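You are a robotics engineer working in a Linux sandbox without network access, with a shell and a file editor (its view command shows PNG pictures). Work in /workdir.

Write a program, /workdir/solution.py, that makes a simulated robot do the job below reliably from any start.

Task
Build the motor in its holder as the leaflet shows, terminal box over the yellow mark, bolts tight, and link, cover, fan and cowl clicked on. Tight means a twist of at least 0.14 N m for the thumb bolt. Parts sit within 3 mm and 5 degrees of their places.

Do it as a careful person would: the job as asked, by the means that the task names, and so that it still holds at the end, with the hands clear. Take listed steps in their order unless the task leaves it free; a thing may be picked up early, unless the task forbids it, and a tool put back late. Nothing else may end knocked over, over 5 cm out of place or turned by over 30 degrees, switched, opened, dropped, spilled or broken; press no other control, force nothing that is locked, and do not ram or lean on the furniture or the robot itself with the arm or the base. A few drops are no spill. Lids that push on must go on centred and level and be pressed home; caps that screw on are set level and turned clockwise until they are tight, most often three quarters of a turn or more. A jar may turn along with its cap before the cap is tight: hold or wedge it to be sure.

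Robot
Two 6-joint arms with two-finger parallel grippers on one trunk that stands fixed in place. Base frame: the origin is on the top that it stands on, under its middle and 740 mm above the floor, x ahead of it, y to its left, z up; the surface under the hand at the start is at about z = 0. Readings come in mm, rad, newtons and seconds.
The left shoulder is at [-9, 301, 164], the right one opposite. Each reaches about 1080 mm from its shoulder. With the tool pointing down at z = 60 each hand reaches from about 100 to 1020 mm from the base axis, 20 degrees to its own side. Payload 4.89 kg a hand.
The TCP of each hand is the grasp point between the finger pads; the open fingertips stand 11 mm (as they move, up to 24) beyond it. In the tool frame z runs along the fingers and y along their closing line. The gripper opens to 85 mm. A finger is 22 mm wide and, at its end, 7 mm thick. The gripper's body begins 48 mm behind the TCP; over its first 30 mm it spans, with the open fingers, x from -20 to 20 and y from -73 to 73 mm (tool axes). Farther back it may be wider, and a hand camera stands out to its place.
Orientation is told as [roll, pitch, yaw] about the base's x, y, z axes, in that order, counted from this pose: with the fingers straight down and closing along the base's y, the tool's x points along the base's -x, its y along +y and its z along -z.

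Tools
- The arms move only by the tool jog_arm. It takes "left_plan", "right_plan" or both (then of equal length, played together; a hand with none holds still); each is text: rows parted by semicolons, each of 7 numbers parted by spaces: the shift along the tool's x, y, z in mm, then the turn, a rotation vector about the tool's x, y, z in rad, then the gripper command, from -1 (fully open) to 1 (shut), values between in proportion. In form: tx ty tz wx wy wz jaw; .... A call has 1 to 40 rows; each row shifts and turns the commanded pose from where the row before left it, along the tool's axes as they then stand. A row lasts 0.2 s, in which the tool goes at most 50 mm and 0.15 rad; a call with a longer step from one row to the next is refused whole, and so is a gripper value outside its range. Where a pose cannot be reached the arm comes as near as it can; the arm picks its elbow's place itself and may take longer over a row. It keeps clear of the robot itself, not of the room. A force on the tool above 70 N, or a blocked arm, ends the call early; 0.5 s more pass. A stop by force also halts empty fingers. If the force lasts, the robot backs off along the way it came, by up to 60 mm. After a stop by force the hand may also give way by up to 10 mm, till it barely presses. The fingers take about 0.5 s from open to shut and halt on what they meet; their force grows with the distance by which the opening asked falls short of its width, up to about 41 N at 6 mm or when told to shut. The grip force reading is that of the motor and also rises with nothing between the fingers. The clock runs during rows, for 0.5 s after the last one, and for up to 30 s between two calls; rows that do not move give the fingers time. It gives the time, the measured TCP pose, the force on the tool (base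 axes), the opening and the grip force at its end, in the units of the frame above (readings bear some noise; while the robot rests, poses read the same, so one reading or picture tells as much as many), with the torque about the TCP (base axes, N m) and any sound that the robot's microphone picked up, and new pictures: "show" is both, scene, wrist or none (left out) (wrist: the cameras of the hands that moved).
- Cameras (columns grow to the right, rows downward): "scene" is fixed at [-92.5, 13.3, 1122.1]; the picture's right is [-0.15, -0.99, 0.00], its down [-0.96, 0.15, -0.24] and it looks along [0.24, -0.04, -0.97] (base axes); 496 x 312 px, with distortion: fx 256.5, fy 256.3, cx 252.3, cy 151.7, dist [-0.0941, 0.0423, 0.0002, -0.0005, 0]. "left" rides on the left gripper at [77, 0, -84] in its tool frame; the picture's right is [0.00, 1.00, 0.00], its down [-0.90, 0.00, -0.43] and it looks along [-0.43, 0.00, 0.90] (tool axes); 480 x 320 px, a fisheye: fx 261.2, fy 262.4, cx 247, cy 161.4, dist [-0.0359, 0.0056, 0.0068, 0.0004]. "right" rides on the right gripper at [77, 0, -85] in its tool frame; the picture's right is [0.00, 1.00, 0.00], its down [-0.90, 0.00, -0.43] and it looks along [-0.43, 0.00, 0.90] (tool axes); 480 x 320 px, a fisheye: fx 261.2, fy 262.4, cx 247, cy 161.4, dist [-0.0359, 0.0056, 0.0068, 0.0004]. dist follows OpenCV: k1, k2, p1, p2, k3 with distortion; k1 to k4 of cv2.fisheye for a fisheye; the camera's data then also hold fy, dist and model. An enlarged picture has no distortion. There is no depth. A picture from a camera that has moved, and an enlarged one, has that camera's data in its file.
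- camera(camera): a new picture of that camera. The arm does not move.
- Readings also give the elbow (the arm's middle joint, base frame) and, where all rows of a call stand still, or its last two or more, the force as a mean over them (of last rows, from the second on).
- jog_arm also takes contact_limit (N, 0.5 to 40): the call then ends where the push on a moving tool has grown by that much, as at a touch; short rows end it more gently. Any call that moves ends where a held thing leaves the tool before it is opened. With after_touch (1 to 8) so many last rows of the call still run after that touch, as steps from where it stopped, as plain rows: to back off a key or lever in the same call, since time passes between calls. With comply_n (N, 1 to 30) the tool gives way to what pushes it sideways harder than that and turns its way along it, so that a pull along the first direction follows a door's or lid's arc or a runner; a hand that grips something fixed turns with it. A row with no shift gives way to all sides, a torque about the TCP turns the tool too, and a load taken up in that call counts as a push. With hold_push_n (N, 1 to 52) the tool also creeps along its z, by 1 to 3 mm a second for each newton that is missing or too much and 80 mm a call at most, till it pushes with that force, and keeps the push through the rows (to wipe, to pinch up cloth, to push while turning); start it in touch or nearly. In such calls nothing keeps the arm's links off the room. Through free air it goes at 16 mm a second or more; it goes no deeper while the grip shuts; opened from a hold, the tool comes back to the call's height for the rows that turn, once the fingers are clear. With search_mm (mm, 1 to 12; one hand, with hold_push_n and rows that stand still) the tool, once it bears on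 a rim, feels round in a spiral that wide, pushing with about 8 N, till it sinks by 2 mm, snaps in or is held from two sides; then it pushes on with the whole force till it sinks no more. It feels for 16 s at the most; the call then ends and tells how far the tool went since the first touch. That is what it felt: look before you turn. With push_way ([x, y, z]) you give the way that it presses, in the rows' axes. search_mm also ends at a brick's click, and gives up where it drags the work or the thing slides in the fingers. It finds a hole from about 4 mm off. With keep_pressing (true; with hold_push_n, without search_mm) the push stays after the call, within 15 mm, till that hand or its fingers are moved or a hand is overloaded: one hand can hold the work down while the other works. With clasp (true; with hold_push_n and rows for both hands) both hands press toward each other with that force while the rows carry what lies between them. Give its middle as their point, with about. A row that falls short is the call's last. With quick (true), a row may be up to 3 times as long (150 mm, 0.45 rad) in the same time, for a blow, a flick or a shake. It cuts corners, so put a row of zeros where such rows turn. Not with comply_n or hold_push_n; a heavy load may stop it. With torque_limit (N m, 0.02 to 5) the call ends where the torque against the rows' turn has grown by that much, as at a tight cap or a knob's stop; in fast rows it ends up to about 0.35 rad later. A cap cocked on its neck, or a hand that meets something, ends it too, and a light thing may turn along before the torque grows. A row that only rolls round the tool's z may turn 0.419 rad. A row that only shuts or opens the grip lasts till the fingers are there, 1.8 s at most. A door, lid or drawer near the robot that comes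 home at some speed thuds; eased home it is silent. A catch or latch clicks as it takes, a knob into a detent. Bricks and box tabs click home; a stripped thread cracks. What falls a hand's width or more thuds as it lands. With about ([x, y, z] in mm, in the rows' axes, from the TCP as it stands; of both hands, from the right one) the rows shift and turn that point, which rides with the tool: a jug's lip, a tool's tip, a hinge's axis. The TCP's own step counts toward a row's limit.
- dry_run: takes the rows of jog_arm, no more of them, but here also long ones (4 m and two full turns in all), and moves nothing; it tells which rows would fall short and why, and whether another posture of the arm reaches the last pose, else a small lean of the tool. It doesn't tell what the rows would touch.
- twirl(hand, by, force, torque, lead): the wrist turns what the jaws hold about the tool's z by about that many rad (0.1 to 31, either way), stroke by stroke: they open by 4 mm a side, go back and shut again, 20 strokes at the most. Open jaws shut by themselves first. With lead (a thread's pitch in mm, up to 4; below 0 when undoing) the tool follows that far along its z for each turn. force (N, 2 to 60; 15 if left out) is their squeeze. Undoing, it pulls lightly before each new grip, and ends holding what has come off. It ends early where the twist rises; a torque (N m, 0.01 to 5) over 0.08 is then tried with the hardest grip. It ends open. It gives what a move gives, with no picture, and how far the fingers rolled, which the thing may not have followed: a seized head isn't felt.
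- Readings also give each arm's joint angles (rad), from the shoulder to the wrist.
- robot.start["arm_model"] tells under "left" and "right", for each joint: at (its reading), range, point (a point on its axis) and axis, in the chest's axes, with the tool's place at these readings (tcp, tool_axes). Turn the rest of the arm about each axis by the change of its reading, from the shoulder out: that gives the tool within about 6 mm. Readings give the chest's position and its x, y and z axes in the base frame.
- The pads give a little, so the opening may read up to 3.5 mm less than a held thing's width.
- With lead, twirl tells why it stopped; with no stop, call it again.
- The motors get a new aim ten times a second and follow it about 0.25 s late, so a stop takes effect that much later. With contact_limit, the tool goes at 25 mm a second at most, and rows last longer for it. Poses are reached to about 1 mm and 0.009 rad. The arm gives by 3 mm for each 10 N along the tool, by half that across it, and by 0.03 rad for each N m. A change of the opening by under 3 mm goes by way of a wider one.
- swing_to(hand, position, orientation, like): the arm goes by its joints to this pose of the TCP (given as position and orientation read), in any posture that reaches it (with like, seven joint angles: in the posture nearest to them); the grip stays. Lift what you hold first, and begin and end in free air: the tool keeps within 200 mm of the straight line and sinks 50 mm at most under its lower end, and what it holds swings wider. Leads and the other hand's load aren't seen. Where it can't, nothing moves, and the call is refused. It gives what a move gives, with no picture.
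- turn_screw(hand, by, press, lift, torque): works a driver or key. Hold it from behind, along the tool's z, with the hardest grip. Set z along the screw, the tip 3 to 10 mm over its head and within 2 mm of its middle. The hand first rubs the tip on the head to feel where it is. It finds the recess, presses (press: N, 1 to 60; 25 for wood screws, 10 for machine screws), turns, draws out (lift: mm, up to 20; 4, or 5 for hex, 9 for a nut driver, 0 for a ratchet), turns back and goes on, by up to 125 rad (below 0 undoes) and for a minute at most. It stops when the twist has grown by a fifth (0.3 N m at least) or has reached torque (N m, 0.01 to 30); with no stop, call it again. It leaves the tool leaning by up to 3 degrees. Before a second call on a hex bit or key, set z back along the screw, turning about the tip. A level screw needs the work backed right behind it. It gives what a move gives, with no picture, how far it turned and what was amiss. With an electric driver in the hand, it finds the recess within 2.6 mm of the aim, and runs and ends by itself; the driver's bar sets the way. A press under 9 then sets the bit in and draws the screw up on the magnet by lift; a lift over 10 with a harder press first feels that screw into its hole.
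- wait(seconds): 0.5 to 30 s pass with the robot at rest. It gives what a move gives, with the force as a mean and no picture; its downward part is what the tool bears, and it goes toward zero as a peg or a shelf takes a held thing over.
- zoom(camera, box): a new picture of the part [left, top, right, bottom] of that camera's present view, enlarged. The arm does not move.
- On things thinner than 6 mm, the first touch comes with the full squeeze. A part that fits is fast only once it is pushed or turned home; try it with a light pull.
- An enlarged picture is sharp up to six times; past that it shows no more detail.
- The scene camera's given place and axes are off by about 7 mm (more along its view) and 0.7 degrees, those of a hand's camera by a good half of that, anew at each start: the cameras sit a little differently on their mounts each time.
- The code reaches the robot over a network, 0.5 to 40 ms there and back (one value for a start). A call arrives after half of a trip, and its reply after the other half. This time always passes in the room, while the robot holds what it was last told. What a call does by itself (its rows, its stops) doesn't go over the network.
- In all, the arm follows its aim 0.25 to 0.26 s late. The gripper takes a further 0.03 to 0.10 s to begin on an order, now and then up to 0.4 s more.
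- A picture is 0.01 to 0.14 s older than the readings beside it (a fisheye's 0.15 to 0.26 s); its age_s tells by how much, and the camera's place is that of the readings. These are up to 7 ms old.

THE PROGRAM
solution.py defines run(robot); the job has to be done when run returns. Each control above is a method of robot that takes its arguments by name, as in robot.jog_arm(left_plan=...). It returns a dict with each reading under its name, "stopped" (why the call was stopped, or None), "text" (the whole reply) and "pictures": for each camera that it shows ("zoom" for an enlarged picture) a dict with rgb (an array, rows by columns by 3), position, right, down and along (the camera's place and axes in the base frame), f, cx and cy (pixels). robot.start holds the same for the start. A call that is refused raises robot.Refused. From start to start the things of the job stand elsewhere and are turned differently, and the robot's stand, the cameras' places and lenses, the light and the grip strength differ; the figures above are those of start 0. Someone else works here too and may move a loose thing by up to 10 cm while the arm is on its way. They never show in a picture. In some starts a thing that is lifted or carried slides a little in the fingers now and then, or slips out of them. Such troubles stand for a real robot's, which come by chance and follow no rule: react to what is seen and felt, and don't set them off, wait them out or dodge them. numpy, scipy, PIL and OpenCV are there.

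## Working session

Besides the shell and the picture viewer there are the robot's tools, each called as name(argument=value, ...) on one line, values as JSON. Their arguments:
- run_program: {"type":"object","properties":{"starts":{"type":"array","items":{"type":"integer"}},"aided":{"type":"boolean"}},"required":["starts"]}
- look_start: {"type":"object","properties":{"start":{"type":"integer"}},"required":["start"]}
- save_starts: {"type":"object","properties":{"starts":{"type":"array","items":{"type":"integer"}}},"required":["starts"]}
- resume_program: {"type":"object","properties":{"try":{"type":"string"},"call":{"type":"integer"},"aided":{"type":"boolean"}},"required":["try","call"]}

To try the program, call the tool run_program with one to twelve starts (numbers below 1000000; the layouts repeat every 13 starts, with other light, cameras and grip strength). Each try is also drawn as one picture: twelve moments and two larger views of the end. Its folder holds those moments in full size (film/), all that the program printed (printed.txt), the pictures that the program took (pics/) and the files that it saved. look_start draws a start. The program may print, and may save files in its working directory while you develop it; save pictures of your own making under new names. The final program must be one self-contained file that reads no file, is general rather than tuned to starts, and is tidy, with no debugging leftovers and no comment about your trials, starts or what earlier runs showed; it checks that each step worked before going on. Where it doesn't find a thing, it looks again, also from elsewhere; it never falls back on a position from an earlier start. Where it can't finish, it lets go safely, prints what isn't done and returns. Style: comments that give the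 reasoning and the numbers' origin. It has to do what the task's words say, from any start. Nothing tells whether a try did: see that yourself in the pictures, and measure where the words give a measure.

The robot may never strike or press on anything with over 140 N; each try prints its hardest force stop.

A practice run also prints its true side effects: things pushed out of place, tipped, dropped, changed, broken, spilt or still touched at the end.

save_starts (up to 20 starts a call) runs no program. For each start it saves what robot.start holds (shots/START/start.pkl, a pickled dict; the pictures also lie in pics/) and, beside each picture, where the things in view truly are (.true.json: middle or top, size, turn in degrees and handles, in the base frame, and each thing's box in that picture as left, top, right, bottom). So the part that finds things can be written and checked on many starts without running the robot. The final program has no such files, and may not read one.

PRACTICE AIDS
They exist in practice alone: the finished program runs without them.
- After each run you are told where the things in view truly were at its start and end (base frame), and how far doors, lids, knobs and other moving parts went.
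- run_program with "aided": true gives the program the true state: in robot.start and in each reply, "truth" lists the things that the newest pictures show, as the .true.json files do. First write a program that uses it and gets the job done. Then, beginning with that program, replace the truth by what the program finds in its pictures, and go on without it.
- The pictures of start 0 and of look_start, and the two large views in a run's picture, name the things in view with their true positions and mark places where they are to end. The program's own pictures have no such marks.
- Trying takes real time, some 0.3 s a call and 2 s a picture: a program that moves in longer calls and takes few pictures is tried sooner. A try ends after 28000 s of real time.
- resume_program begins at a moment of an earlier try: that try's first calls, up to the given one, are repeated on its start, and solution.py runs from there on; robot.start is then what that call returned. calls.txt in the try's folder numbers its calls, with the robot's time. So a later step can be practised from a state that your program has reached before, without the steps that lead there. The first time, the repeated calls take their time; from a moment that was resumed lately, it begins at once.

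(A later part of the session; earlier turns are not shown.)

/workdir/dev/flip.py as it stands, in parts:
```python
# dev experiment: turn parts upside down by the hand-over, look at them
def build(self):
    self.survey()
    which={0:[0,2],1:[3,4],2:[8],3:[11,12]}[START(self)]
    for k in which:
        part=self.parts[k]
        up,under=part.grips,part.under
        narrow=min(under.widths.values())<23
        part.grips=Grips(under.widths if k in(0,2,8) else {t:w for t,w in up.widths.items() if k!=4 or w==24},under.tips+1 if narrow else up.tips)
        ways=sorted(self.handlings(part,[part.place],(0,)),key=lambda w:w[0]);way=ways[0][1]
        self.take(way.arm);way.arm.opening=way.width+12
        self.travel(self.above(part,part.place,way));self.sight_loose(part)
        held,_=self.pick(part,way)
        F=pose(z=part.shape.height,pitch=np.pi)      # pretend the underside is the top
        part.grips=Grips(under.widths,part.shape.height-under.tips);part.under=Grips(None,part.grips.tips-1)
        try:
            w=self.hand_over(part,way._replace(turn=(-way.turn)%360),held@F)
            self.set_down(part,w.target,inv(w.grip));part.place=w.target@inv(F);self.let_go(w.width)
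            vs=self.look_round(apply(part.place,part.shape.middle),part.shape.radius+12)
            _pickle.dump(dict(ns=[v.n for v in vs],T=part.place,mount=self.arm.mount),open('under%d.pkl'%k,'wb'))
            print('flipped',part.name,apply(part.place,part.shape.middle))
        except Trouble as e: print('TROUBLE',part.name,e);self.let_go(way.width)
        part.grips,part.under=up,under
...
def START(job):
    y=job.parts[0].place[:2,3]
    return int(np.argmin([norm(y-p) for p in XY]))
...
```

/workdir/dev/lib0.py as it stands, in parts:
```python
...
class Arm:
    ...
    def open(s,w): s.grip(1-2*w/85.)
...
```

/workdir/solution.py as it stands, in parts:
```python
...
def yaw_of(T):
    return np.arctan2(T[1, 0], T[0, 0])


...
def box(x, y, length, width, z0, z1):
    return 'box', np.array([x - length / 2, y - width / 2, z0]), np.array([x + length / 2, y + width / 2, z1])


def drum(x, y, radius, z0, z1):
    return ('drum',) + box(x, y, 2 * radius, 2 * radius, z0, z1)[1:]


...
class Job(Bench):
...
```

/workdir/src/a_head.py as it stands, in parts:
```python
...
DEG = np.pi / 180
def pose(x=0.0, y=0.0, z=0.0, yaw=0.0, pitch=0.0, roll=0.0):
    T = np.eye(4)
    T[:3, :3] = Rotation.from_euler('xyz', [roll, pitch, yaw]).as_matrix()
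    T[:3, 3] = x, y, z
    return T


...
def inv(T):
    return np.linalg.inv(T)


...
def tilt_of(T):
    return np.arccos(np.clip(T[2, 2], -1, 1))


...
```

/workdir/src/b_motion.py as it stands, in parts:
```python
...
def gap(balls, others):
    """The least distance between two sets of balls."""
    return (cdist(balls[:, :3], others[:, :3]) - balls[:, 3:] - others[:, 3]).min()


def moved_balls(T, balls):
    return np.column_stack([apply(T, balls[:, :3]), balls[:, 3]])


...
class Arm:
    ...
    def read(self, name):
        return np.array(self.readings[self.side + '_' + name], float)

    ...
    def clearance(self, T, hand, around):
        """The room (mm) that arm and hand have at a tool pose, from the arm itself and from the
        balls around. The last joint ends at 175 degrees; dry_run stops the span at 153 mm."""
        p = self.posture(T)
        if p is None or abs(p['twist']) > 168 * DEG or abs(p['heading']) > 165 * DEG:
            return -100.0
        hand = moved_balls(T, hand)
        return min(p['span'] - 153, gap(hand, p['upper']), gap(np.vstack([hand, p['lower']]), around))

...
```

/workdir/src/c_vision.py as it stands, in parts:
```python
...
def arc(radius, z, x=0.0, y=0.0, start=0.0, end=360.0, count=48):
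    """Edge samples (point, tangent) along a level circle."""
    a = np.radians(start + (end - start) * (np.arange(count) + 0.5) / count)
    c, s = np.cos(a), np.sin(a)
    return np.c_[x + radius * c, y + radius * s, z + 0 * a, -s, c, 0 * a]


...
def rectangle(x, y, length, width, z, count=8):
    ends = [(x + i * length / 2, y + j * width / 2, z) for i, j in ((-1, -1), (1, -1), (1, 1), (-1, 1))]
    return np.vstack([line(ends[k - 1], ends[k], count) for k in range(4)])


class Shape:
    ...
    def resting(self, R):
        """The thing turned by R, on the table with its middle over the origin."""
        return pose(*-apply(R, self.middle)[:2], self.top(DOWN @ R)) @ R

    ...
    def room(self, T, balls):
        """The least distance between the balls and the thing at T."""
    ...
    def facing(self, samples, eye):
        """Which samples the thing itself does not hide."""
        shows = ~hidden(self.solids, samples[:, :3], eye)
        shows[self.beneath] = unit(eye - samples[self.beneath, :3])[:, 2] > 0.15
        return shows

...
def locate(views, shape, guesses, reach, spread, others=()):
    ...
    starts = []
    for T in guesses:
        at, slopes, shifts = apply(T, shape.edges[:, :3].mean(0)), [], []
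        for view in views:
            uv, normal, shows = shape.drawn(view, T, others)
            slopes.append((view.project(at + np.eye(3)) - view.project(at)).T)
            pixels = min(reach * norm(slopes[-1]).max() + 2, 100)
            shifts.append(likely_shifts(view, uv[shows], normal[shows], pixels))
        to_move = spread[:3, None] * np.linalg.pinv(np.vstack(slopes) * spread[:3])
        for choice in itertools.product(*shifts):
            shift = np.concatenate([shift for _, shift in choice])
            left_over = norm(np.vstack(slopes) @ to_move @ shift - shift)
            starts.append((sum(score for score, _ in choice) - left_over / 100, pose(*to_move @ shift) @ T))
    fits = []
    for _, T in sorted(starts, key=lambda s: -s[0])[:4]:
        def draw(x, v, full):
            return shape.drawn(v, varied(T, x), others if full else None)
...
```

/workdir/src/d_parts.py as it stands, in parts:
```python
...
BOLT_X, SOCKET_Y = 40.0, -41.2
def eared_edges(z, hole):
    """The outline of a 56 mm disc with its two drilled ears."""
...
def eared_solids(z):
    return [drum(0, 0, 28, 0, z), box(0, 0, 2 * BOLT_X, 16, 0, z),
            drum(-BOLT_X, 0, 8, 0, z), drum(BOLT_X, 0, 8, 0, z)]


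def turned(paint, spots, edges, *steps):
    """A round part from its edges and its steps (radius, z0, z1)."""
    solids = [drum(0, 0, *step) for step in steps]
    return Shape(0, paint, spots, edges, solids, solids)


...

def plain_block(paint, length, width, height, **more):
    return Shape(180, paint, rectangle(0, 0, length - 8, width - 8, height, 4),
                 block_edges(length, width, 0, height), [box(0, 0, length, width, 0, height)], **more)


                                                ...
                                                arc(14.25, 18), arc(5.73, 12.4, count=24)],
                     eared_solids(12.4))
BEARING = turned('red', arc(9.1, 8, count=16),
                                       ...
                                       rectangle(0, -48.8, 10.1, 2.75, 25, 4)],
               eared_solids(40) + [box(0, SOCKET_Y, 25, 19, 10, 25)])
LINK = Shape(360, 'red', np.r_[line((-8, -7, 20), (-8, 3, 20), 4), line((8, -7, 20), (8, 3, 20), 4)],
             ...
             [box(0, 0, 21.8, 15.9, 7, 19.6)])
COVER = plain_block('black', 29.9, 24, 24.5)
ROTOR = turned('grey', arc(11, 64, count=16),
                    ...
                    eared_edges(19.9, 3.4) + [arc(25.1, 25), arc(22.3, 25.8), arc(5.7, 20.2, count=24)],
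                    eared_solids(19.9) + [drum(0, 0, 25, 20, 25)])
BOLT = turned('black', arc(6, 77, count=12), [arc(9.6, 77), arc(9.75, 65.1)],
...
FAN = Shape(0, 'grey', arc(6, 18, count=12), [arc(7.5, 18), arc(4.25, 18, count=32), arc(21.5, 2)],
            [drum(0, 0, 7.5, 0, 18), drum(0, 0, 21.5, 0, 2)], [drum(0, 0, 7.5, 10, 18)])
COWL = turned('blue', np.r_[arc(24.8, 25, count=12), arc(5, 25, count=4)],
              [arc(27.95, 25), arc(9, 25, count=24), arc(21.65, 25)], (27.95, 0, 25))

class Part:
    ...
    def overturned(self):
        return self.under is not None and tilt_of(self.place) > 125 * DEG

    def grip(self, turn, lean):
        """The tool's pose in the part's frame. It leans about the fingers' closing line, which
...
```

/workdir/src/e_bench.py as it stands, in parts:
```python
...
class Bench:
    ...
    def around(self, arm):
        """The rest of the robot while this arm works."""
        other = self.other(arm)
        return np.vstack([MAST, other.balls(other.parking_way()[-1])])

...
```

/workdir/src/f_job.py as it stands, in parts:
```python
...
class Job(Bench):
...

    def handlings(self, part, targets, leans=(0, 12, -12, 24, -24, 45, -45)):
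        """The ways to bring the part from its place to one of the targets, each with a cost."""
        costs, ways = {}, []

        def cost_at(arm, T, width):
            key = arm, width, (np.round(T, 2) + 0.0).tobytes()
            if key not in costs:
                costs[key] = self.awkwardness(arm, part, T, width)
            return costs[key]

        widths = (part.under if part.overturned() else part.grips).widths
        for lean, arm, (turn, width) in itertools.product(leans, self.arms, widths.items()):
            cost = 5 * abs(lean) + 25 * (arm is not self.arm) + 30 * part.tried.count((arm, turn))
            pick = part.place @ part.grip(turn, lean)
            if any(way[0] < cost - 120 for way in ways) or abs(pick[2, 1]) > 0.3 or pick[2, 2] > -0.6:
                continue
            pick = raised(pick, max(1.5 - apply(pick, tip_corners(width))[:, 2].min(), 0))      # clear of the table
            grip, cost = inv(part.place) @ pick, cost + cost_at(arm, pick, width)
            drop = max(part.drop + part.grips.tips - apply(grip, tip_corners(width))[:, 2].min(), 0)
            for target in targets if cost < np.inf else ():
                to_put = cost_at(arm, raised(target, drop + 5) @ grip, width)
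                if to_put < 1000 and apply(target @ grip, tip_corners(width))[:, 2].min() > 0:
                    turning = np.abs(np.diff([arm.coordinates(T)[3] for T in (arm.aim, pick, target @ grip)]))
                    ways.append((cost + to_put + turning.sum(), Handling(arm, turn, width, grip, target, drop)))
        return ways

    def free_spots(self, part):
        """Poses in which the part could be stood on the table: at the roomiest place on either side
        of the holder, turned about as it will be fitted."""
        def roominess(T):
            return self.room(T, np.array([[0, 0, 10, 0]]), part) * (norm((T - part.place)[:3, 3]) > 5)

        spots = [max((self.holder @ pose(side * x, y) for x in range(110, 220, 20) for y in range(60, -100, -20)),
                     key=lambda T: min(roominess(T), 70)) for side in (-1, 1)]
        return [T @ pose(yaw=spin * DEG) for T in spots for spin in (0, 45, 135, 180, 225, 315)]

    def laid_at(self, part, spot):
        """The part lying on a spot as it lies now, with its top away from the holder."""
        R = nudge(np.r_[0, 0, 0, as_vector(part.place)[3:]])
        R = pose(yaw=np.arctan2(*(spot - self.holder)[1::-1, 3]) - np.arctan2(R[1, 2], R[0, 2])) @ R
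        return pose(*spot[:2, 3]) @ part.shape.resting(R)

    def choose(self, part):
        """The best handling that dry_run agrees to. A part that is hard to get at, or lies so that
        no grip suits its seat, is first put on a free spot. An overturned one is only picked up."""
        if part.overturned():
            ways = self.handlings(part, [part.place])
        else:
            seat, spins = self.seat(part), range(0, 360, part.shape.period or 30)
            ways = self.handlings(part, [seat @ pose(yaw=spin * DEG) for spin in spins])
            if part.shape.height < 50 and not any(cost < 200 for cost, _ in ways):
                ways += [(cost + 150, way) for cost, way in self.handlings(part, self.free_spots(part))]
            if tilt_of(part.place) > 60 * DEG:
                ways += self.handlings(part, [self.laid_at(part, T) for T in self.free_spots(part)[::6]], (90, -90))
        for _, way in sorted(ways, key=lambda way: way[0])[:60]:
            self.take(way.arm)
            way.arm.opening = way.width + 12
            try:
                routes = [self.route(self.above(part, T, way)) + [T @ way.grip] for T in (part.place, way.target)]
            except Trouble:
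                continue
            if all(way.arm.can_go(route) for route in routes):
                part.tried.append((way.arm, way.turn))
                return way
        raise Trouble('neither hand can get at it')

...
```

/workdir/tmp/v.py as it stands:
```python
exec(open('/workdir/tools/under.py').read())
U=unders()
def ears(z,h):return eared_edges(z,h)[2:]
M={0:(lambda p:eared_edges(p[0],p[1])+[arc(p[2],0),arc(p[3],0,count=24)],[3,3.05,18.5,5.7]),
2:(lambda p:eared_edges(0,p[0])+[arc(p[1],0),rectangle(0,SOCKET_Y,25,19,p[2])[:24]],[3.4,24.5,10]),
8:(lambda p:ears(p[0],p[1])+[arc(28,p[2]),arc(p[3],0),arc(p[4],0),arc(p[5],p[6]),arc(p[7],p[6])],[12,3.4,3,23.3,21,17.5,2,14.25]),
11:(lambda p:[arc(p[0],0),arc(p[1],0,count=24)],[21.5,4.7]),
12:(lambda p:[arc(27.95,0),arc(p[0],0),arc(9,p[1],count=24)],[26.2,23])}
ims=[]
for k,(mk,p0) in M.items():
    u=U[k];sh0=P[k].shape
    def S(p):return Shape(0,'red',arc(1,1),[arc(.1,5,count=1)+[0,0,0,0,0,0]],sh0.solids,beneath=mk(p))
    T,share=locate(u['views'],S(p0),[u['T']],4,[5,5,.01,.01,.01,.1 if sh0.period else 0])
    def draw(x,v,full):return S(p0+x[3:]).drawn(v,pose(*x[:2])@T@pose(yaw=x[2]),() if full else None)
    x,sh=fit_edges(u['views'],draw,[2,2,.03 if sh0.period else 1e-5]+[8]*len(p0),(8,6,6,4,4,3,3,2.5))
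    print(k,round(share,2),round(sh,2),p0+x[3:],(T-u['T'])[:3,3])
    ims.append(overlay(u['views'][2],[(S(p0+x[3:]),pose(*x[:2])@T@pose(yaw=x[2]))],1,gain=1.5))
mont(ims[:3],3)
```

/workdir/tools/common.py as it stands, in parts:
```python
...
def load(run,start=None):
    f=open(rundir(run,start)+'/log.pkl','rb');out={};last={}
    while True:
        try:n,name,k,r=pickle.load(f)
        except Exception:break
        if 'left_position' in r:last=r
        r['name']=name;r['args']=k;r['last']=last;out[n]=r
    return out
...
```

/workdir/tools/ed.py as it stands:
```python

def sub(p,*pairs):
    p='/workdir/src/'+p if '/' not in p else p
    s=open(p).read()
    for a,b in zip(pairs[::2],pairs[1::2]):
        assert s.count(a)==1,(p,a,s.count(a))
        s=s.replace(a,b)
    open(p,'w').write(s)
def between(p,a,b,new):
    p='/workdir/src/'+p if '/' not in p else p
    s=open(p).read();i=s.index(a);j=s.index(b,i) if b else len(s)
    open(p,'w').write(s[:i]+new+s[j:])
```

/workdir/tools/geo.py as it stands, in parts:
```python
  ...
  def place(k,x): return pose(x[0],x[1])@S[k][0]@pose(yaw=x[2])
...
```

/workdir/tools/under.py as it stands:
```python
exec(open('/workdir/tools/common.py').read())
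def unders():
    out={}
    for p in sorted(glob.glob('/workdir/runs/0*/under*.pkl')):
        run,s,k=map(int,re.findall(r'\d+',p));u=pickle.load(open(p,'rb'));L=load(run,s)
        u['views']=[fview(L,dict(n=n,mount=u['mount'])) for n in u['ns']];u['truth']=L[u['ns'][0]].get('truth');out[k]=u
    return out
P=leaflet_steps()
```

View /workdir/tmp/a.png

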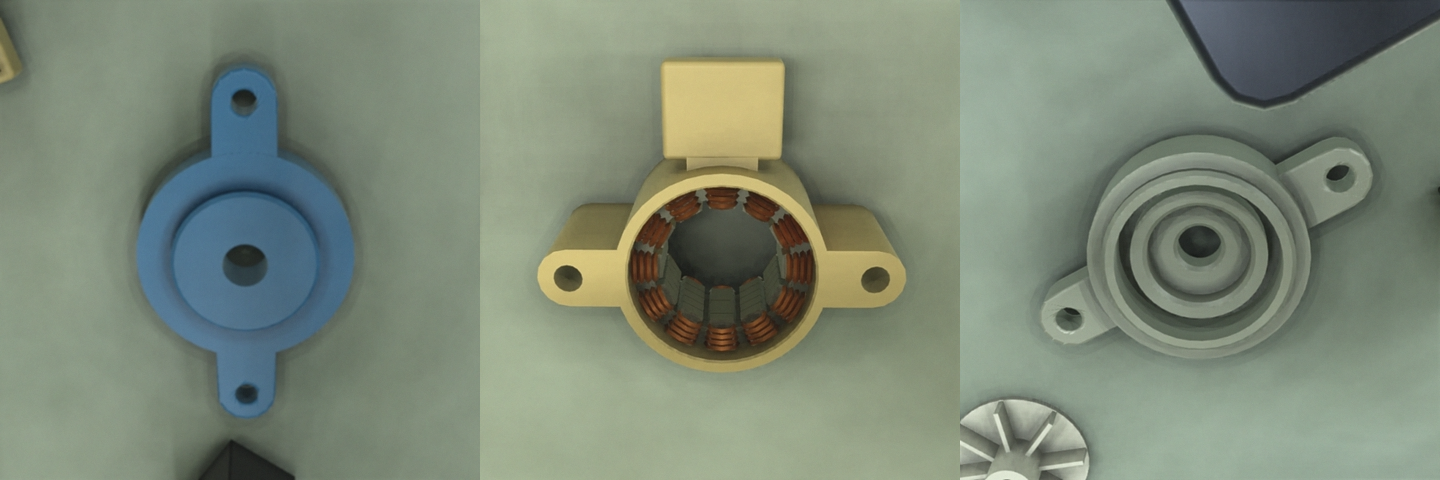

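```bash
cd /workdir && export OMP_NUM_THREADS=1 OPENBLAS_NUM_THREADS=1; python - <<'E'
exec(open('/workdir/tools/ed.py').read())
sub('c_vision.py',"[:, 2] > 0.15","[:, 2] < -0.15",
"np.linalg.pinv(np.vstack(slopes) * spread[:3])","np.linalg.pinv(np.vstack(slopes) * spread[:3], 0.01)")
sub('b_motion.py','''        if p is None or abs(p['twist']) > 168 * DEG or abs(p['heading']) > 165 * DEG:''','''        if p is None or abs(p['heading']) > 165 * DEG:''',
'''        return min(p['span'] - 153, gap(hand, p['upper']), gap(np.vstack([hand, p['lower']]), around))''',
'''        return min(p['span'] - 153, 2 * (168 - abs(p['twist']) / DEG),
                   gap(hand, p['upper']), gap(np.vstack([hand, p['lower']]), around))''',
'''        balls around. The last joint ends at 175 degrees; dry_run stops the span at 153 mm."""''','''        balls around. Its limits count too: dry_run stops the span at 153 mm, and the last joint
        ends at 175 degrees."""''')
between('f_job.py','    def free_spots','        for _, way in sorted(ways','''    def free_spots(self, part):
        """The roomiest place of the table on either side of the holder, each at eight yaws."""
        robot = np.vstack([self.around(arm) for arm in self.arms])

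        def roominess(T):
            point = np.array([[0, 0, 10, 0]])
            return min(self.room(T, point, part), gap(moved_balls(T, point), robot) - 50, 70)

        spots = [max((self.holder @ pose(side * x, y) for x in range(110, 260, 20) for y in range(60, -140, -20)),
                     key=roominess) for side in (-1, 1)]
        return [T @ pose(yaw=yaw * DEG) for T in spots for yaw in range(0, 360, 45)]

    def detours(self, part):
        """Handlings that stand the part on a free spot. If it lies, also those that lay it there
        with room for a hand to lean by 45 degrees, as it must to stand the part up."""
        spots = self.free_spots(part)
        ways = self.handlings(part, part.place, spots if part.shape.height < 50 else [])
        if tilt_of(part.place) > 60 * DEG:
            rest = part.shape.resting(pose(*-part.place[:3, 3]) @ part.place)
            next_ways = [way for T in spots for way in self.handlings(part, T @ rest, [T @ rest], (45, -45))]
            targets = [way.target for _, way in sorted(next_ways, key=lambda way: way[0])[:6]]
            ways += [(cost + 100, way) for cost, way in self.handlings(part, part.place, targets, (90, -90))]
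        return [(cost + 150, way) for cost, way in ways]

    def choose(self, part):
        """The best handling that dry_run agrees to. A part that is hard to get at, or lies so that
        no grip suits its seat, takes a detour. An overturned one has only to be picked up."""
        if part.overturned():
            ways = self.handlings(part, part.place, [part.place])
        else:
            seat, spins = self.seat(part), range(0, 360, part.shape.period or 30)
            ways = self.handlings(part, part.place, [seat @ pose(yaw=spin * DEG) for spin in spins])
            if not any(cost < 200 for cost, _ in ways):
                ways += self.detours(part)
''')
sub('f_job.py','def handlings(self, part, targets,','def handlings(self, part, place, targets,','from its place to one of the targets','from a place to one of the targets',
'pick = part.place @ part.grip(turn, lean)','pick = place @ part.grip(turn, lean)','inv(part.place) @ pick','inv(place) @ pick')
sub('/workdir/dev/flip.py','self.handlings(part,[part.place]','self.handlings(part,part.place,[part.place]')
E
timeout 300 python tmp/v.py; (REST=-1 timeout 280 python tools/mock.py 11 3 > tmp/m1.txt 2>&1 &  REST=1 timeout 280 python tools/mock.py 11 9 > tmp/m2.txt 2>&1; wait); cat tmp/m1.txt tmp/m2.txt | cut -c1-600
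```

```text
0 0.38 0.67 [ 4.76  3.1  17.99  5.65] [-0.89  1.74 -0.  ]
2 0.68 0.69 [ 3.62 24.41 10.  ] [-0.41  0.04 -0.  ]
8 0.45 0.74 [10.87  3.53  4.25 23.19 20.75 17.52  7.06 14.37] [-0.41 -0.72 -0.  ]
11 0.61 0.61 [21.52  4.25] [-0.22 -0.36 -0.  ]
12 0.53 0.52 [26.02 22.98] [ 0.88 -0.28  0.  ]
11 rows 4111 cpu 12 4/10 4/10 shiL*^180:0/0 shiR:0/14 beaR:0/15 staR*^180:0/0 staL:0/0 linL*^180:0/0 linR:0/29 covR*^180:0/0 covL:0/22 rotR*^90:14/0 rotL^45:0/30 sleL^45:0/49 beaL:0/31 shiR*^180:0/0 shiL:0/24 bolR*^90:1079/0 bolL^45:0/0 bolR*^90:1079/0 bolL^45:0/7 fanR*^180:10/7 fanL:0/21 cowR*^180:0/0 cowL:0/7 []
3 rows 3677 cpu 10 4/10 4/10 shiL*^180:8/3 shiR:0/14 beaR:0/15 staR*^180:0/0 staL:0/0 linR*^180:0/0 linL:0/29 covR*^180:0/0 covL:0/22 rotL^45:39/30 sleR^45:0/49 beaR:0/31 shiL*^180:0/0 shiR:0/24 bolL^45:40/0 bolL^45:1104/0 fanL*^180:0/0 fanR:0/21 cowL*^180:0/0 cowR:0/7 []
11 rows 3661 cpu 13 4/10 4/10 shiL*^180:0/0 shiR:0/14 beaR:0/15 staR*^180:0/0 staL:0/0 linL*^45:64/0 linL:0/29 covL*^45:0/0 covL:0/22 rotR*^90:45/0 rotL^45:0/30 sleL:0/56 beaL:0/31 shiR*^180:0/0 shiL:0/24 bolR*^90:1079/0 bolL^45:0/0 bolR*^90:48/0 bolL^45:0/7 fanR*^180:0/0 fanL:0/21 cowR*^90:0/0 cowL^45:0/1 []
9 rows 3118 cpu 11 4/10 4/10 shiL*^180:0/0 shiR:27/14 beaR:26/15 staR*^180:0/0 staL:0/0 linL*^45:18/0 linL^12:0/25 covL*^90:0/0 covL*^45:0/0 covL:0/22 rotL^45:62/30 sleL:0/56 beaL:0/31 shiR*^180:2/0 shiL:0/24 bolL*^90:51/0 bolL^45:0/0 bolL^45:1151/0 fanL*^180:0/0 fanR:0/21 cowR^45:133/4 []
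```

View /workdir/tmp/a.png

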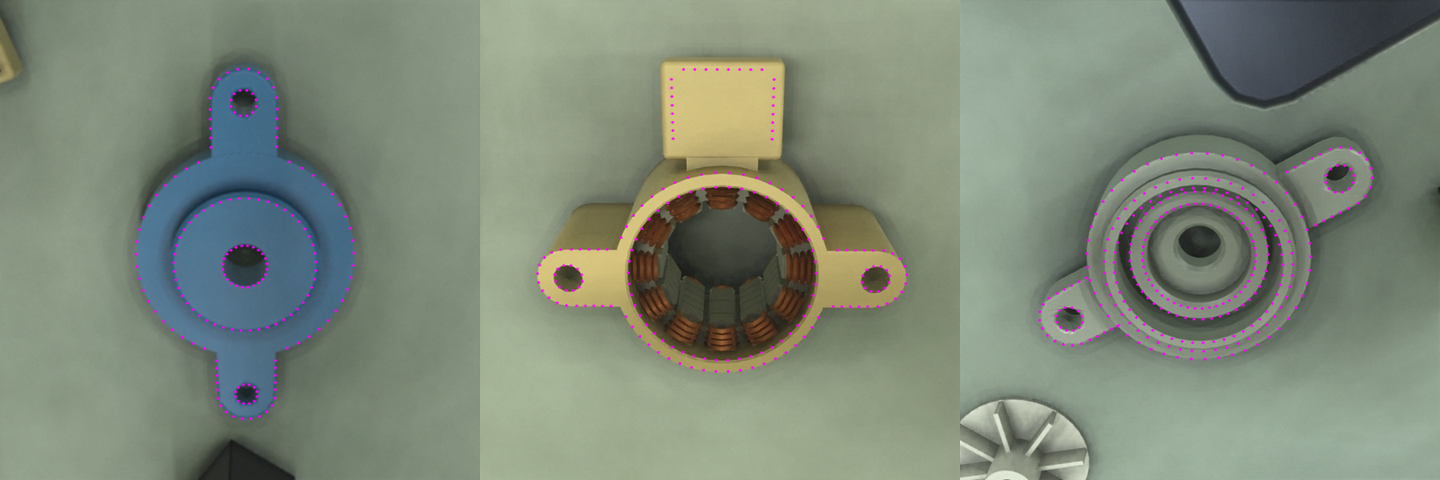

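```bash
cd /workdir && export OMP_NUM_THREADS=1 OPENBLAS_NUM_THREADS=1; python - <<'E'
exec(open('/workdir/tools/ed.py').read())
sub('/workdir/tmp/v.py',"[arc(p[2],0),arc(p[3],0,count=24)],[3,3.05,18.5,5.7]","[arc(p[2],p[4]),arc(p[3],0,count=24)],[4.8,3.05,18.9,5.7,.9]","rectangle(0,SOCKET_Y,25,19,p[2])[:24]],[3.4,24.5,10]","rectangle(0,SOCKET_Y,p[3],p[4],p[2])],[3.6,24.5,12,30,24]","[12,3.4,3,23.3,21,17.5,2,14.25]","[11,3.5,4,23.3,21,17.5,3.5,14.25]")
E
timeout 300 python tmp/v.py; python - <<'E'
import json,glob
for l in range(13):
    print(l,[t['yaw'] for f in glob.glob(f'/workdir/shots/{l}/pics/*.true.json') for t in json.load(open(f))['things'] if t['name']=='small stator'][:1],end='')
E
```

```text
0 0.59 0.67 [ 4.91  3.1  18.04  5.64  0.89] [-0.85  1.64 -0.  ]
2 0.73 0.75 [ 3.62 24.41  9.97 29.99 24.06] [-0.4  0.  -0. ]
8 0.55 0.75 [10.72  3.54  4.33 23.18 20.75 17.53  7.15 14.37] [-0.44 -0.73 -0.  ]
11 0.61 0.61 [21.52  4.25] [-0.22 -0.36 -0.  ]
12 0.53 0.52 [26.02 22.98] [ 0.88 -0.28  0.  ]
0 [-71.0]1 [-80.0]2 [-55.0]3 [-64.0]4 [-76.0]5 [-85.0]6 [-73.0]7 [-72.0]8 [-92.0]9 [-104.0]10 [-82.0]11 [99.0]12 [-95.0]
```

```bash
cd /workdir && export OMP_NUM_THREADS=1 OPENBLAS_NUM_THREADS=1; python - <<'E'
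exec(open('/workdir/tools/ed.py').read())
sub('d_parts.py',"                     eared_solids(12.4))","                     eared_solids(12.4), beneath=eared_edges(4.9, 3.1) + [arc(18, 0), arc(5.65, 0, count=24)])",
"eared_solids(40) + [box(0, SOCKET_Y, 25, 19, 10, 25)])","eared_solids(40) + [box(0, SOCKET_Y, 25, 19, 10, 25), box(0, SOCKET_Y, 30, 24, 10, 18)],\n               beneath=eared_edges(0, 3.6) + [arc(24.5, 0), rectangle(0, SOCKET_Y, 30, 24, 10, 16)])",
"eared_solids(19.9) + [drum(0, 0, 25, 20, 25)])","eared_solids(19.9) + [drum(0, 0, 25, 20, 25)],\n                    beneath=eared_edges(10.7, 3.5)[2:] + [arc(28, 4.3), arc(23.2, 0), arc(20.75, 0),\n                                                          arc(17.5, 7.1), arc(14.35, 7.1)])",
"[drum(0, 0, 7.5, 10, 18)])","[drum(0, 0, 7.5, 10, 18)],\n            beneath=[arc(21.5, 0), arc(4.25, 0, count=24)])",
"arc(21.65, 25)], (27.95, 0, 25))","arc(21.65, 25)], (27.95, 0, 25),\n              beneath=[arc(27.95, 0), arc(26, 0), arc(9, 23, count=24)])",
"def turned(paint, spots, edges, *steps):","def turned(paint, spots, edges, *steps, beneath=()):","edges, solids, solids)","edges, solids, solids, beneath)",
"height, **more):","height, beneath=()):","0, height)], **more)","0, height)], (), beneath)",
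"plain_block('black', 29.9, 24, 24.5)","plain_block('black', 29.9, 24, 24.5, beneath=[rectangle(0, 0, 26, 20, 0, 10)])")
sub('/workdir/dev/flip.py',"    which={0:[0,2],1:[3,4],2:[8],3:[11,12]}[START(self)]\n","    if yaw_of(self.holder)<0: return _build(self)\n    which=[3,4]\n","def build(self):","_build=Job.build\ndef build(self):")
E
timeout 500 python tmp/det.py; cat src/*.py dev/hooks.py dev/flip.py dev/dbg.py > solution.py
```

```text
cpu 17.051910284999998
drive shield   51/15  44/13  43/13  46/12  42/18  50/14  53/14  55/14  42/14  41/36! 38/14  43/37!
ball bearing   69/22  64/17  65/21  65/22  67/20  68/21  40/20  67/20  67/21  66/20  66/20  66/17 
small stator   41/ 8  32/10  24/ 6  39/ 8  28/ 7  34/ 6  29/ 6  40/ 6  36/10  54/ 9  45/ 8  31/ 8 
delta link     35/27  45/30  42/27  43/30  42/29  46/25  46/33  47/27  41/31  36/27  48/27  44/28 
terminal cover 43/34  54/35  51/34  50/35  48/35  48/33  59/32  44/38! 53/36  48/33  68/39  45/32 
rotor          46/36  35/42! 36/39! 34/46! 42/38! 37/38! 38/40! 37/36! 33/45! 36/37! 30/41! 40/41!
spacer sleeve  62/36  60/39  64/25  66/36  62/30  62/35  58/26  58/31  63/41  62/41  62/35  61/31 
rear shield    51/45! 45/32  52/34  41/33  48/34  42/36! 51/35  52/43! 51/36  49/36  45/46! 41/34!
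thumb bolt     56/36  55/38  55/30  56/31  61/34  56/35  56/36  56/31  57/32  52/31  57/32  56/36 
fan            67/55! 67/48  66/52  62/48  65/47  59/48! 64/50  58/51! 65/44  60/54! 61/48  64/51 
fan cowl       45/40! 51/39  47/42! 43/36! 44/39! 45/41! 44/42! 42/40! 50/38  43/39! 45/37! 47/39!
drilled block  41/31  34/31! 39/33! 29/35! 37/32! 30/34! 34/33! 34/30! 31/37!  0/34! 30/37! 33/36!
holder         66/28  68/29  66/28  66/28  67/28  67/28  64/27  66/27  67/32  66/28  68/28  67/28 
```

```bash
cd /workdir && ls runs | tail -5 && cat src/*.py dev/hooks.py dev/flip.py dev/dbg.py > solution.py && python -c "import ast;ast.parse(open('solution.py').read());print('ok')"
```

```text
023_start7
024_start0
024_start11
024_start7
024_start9
ok
```

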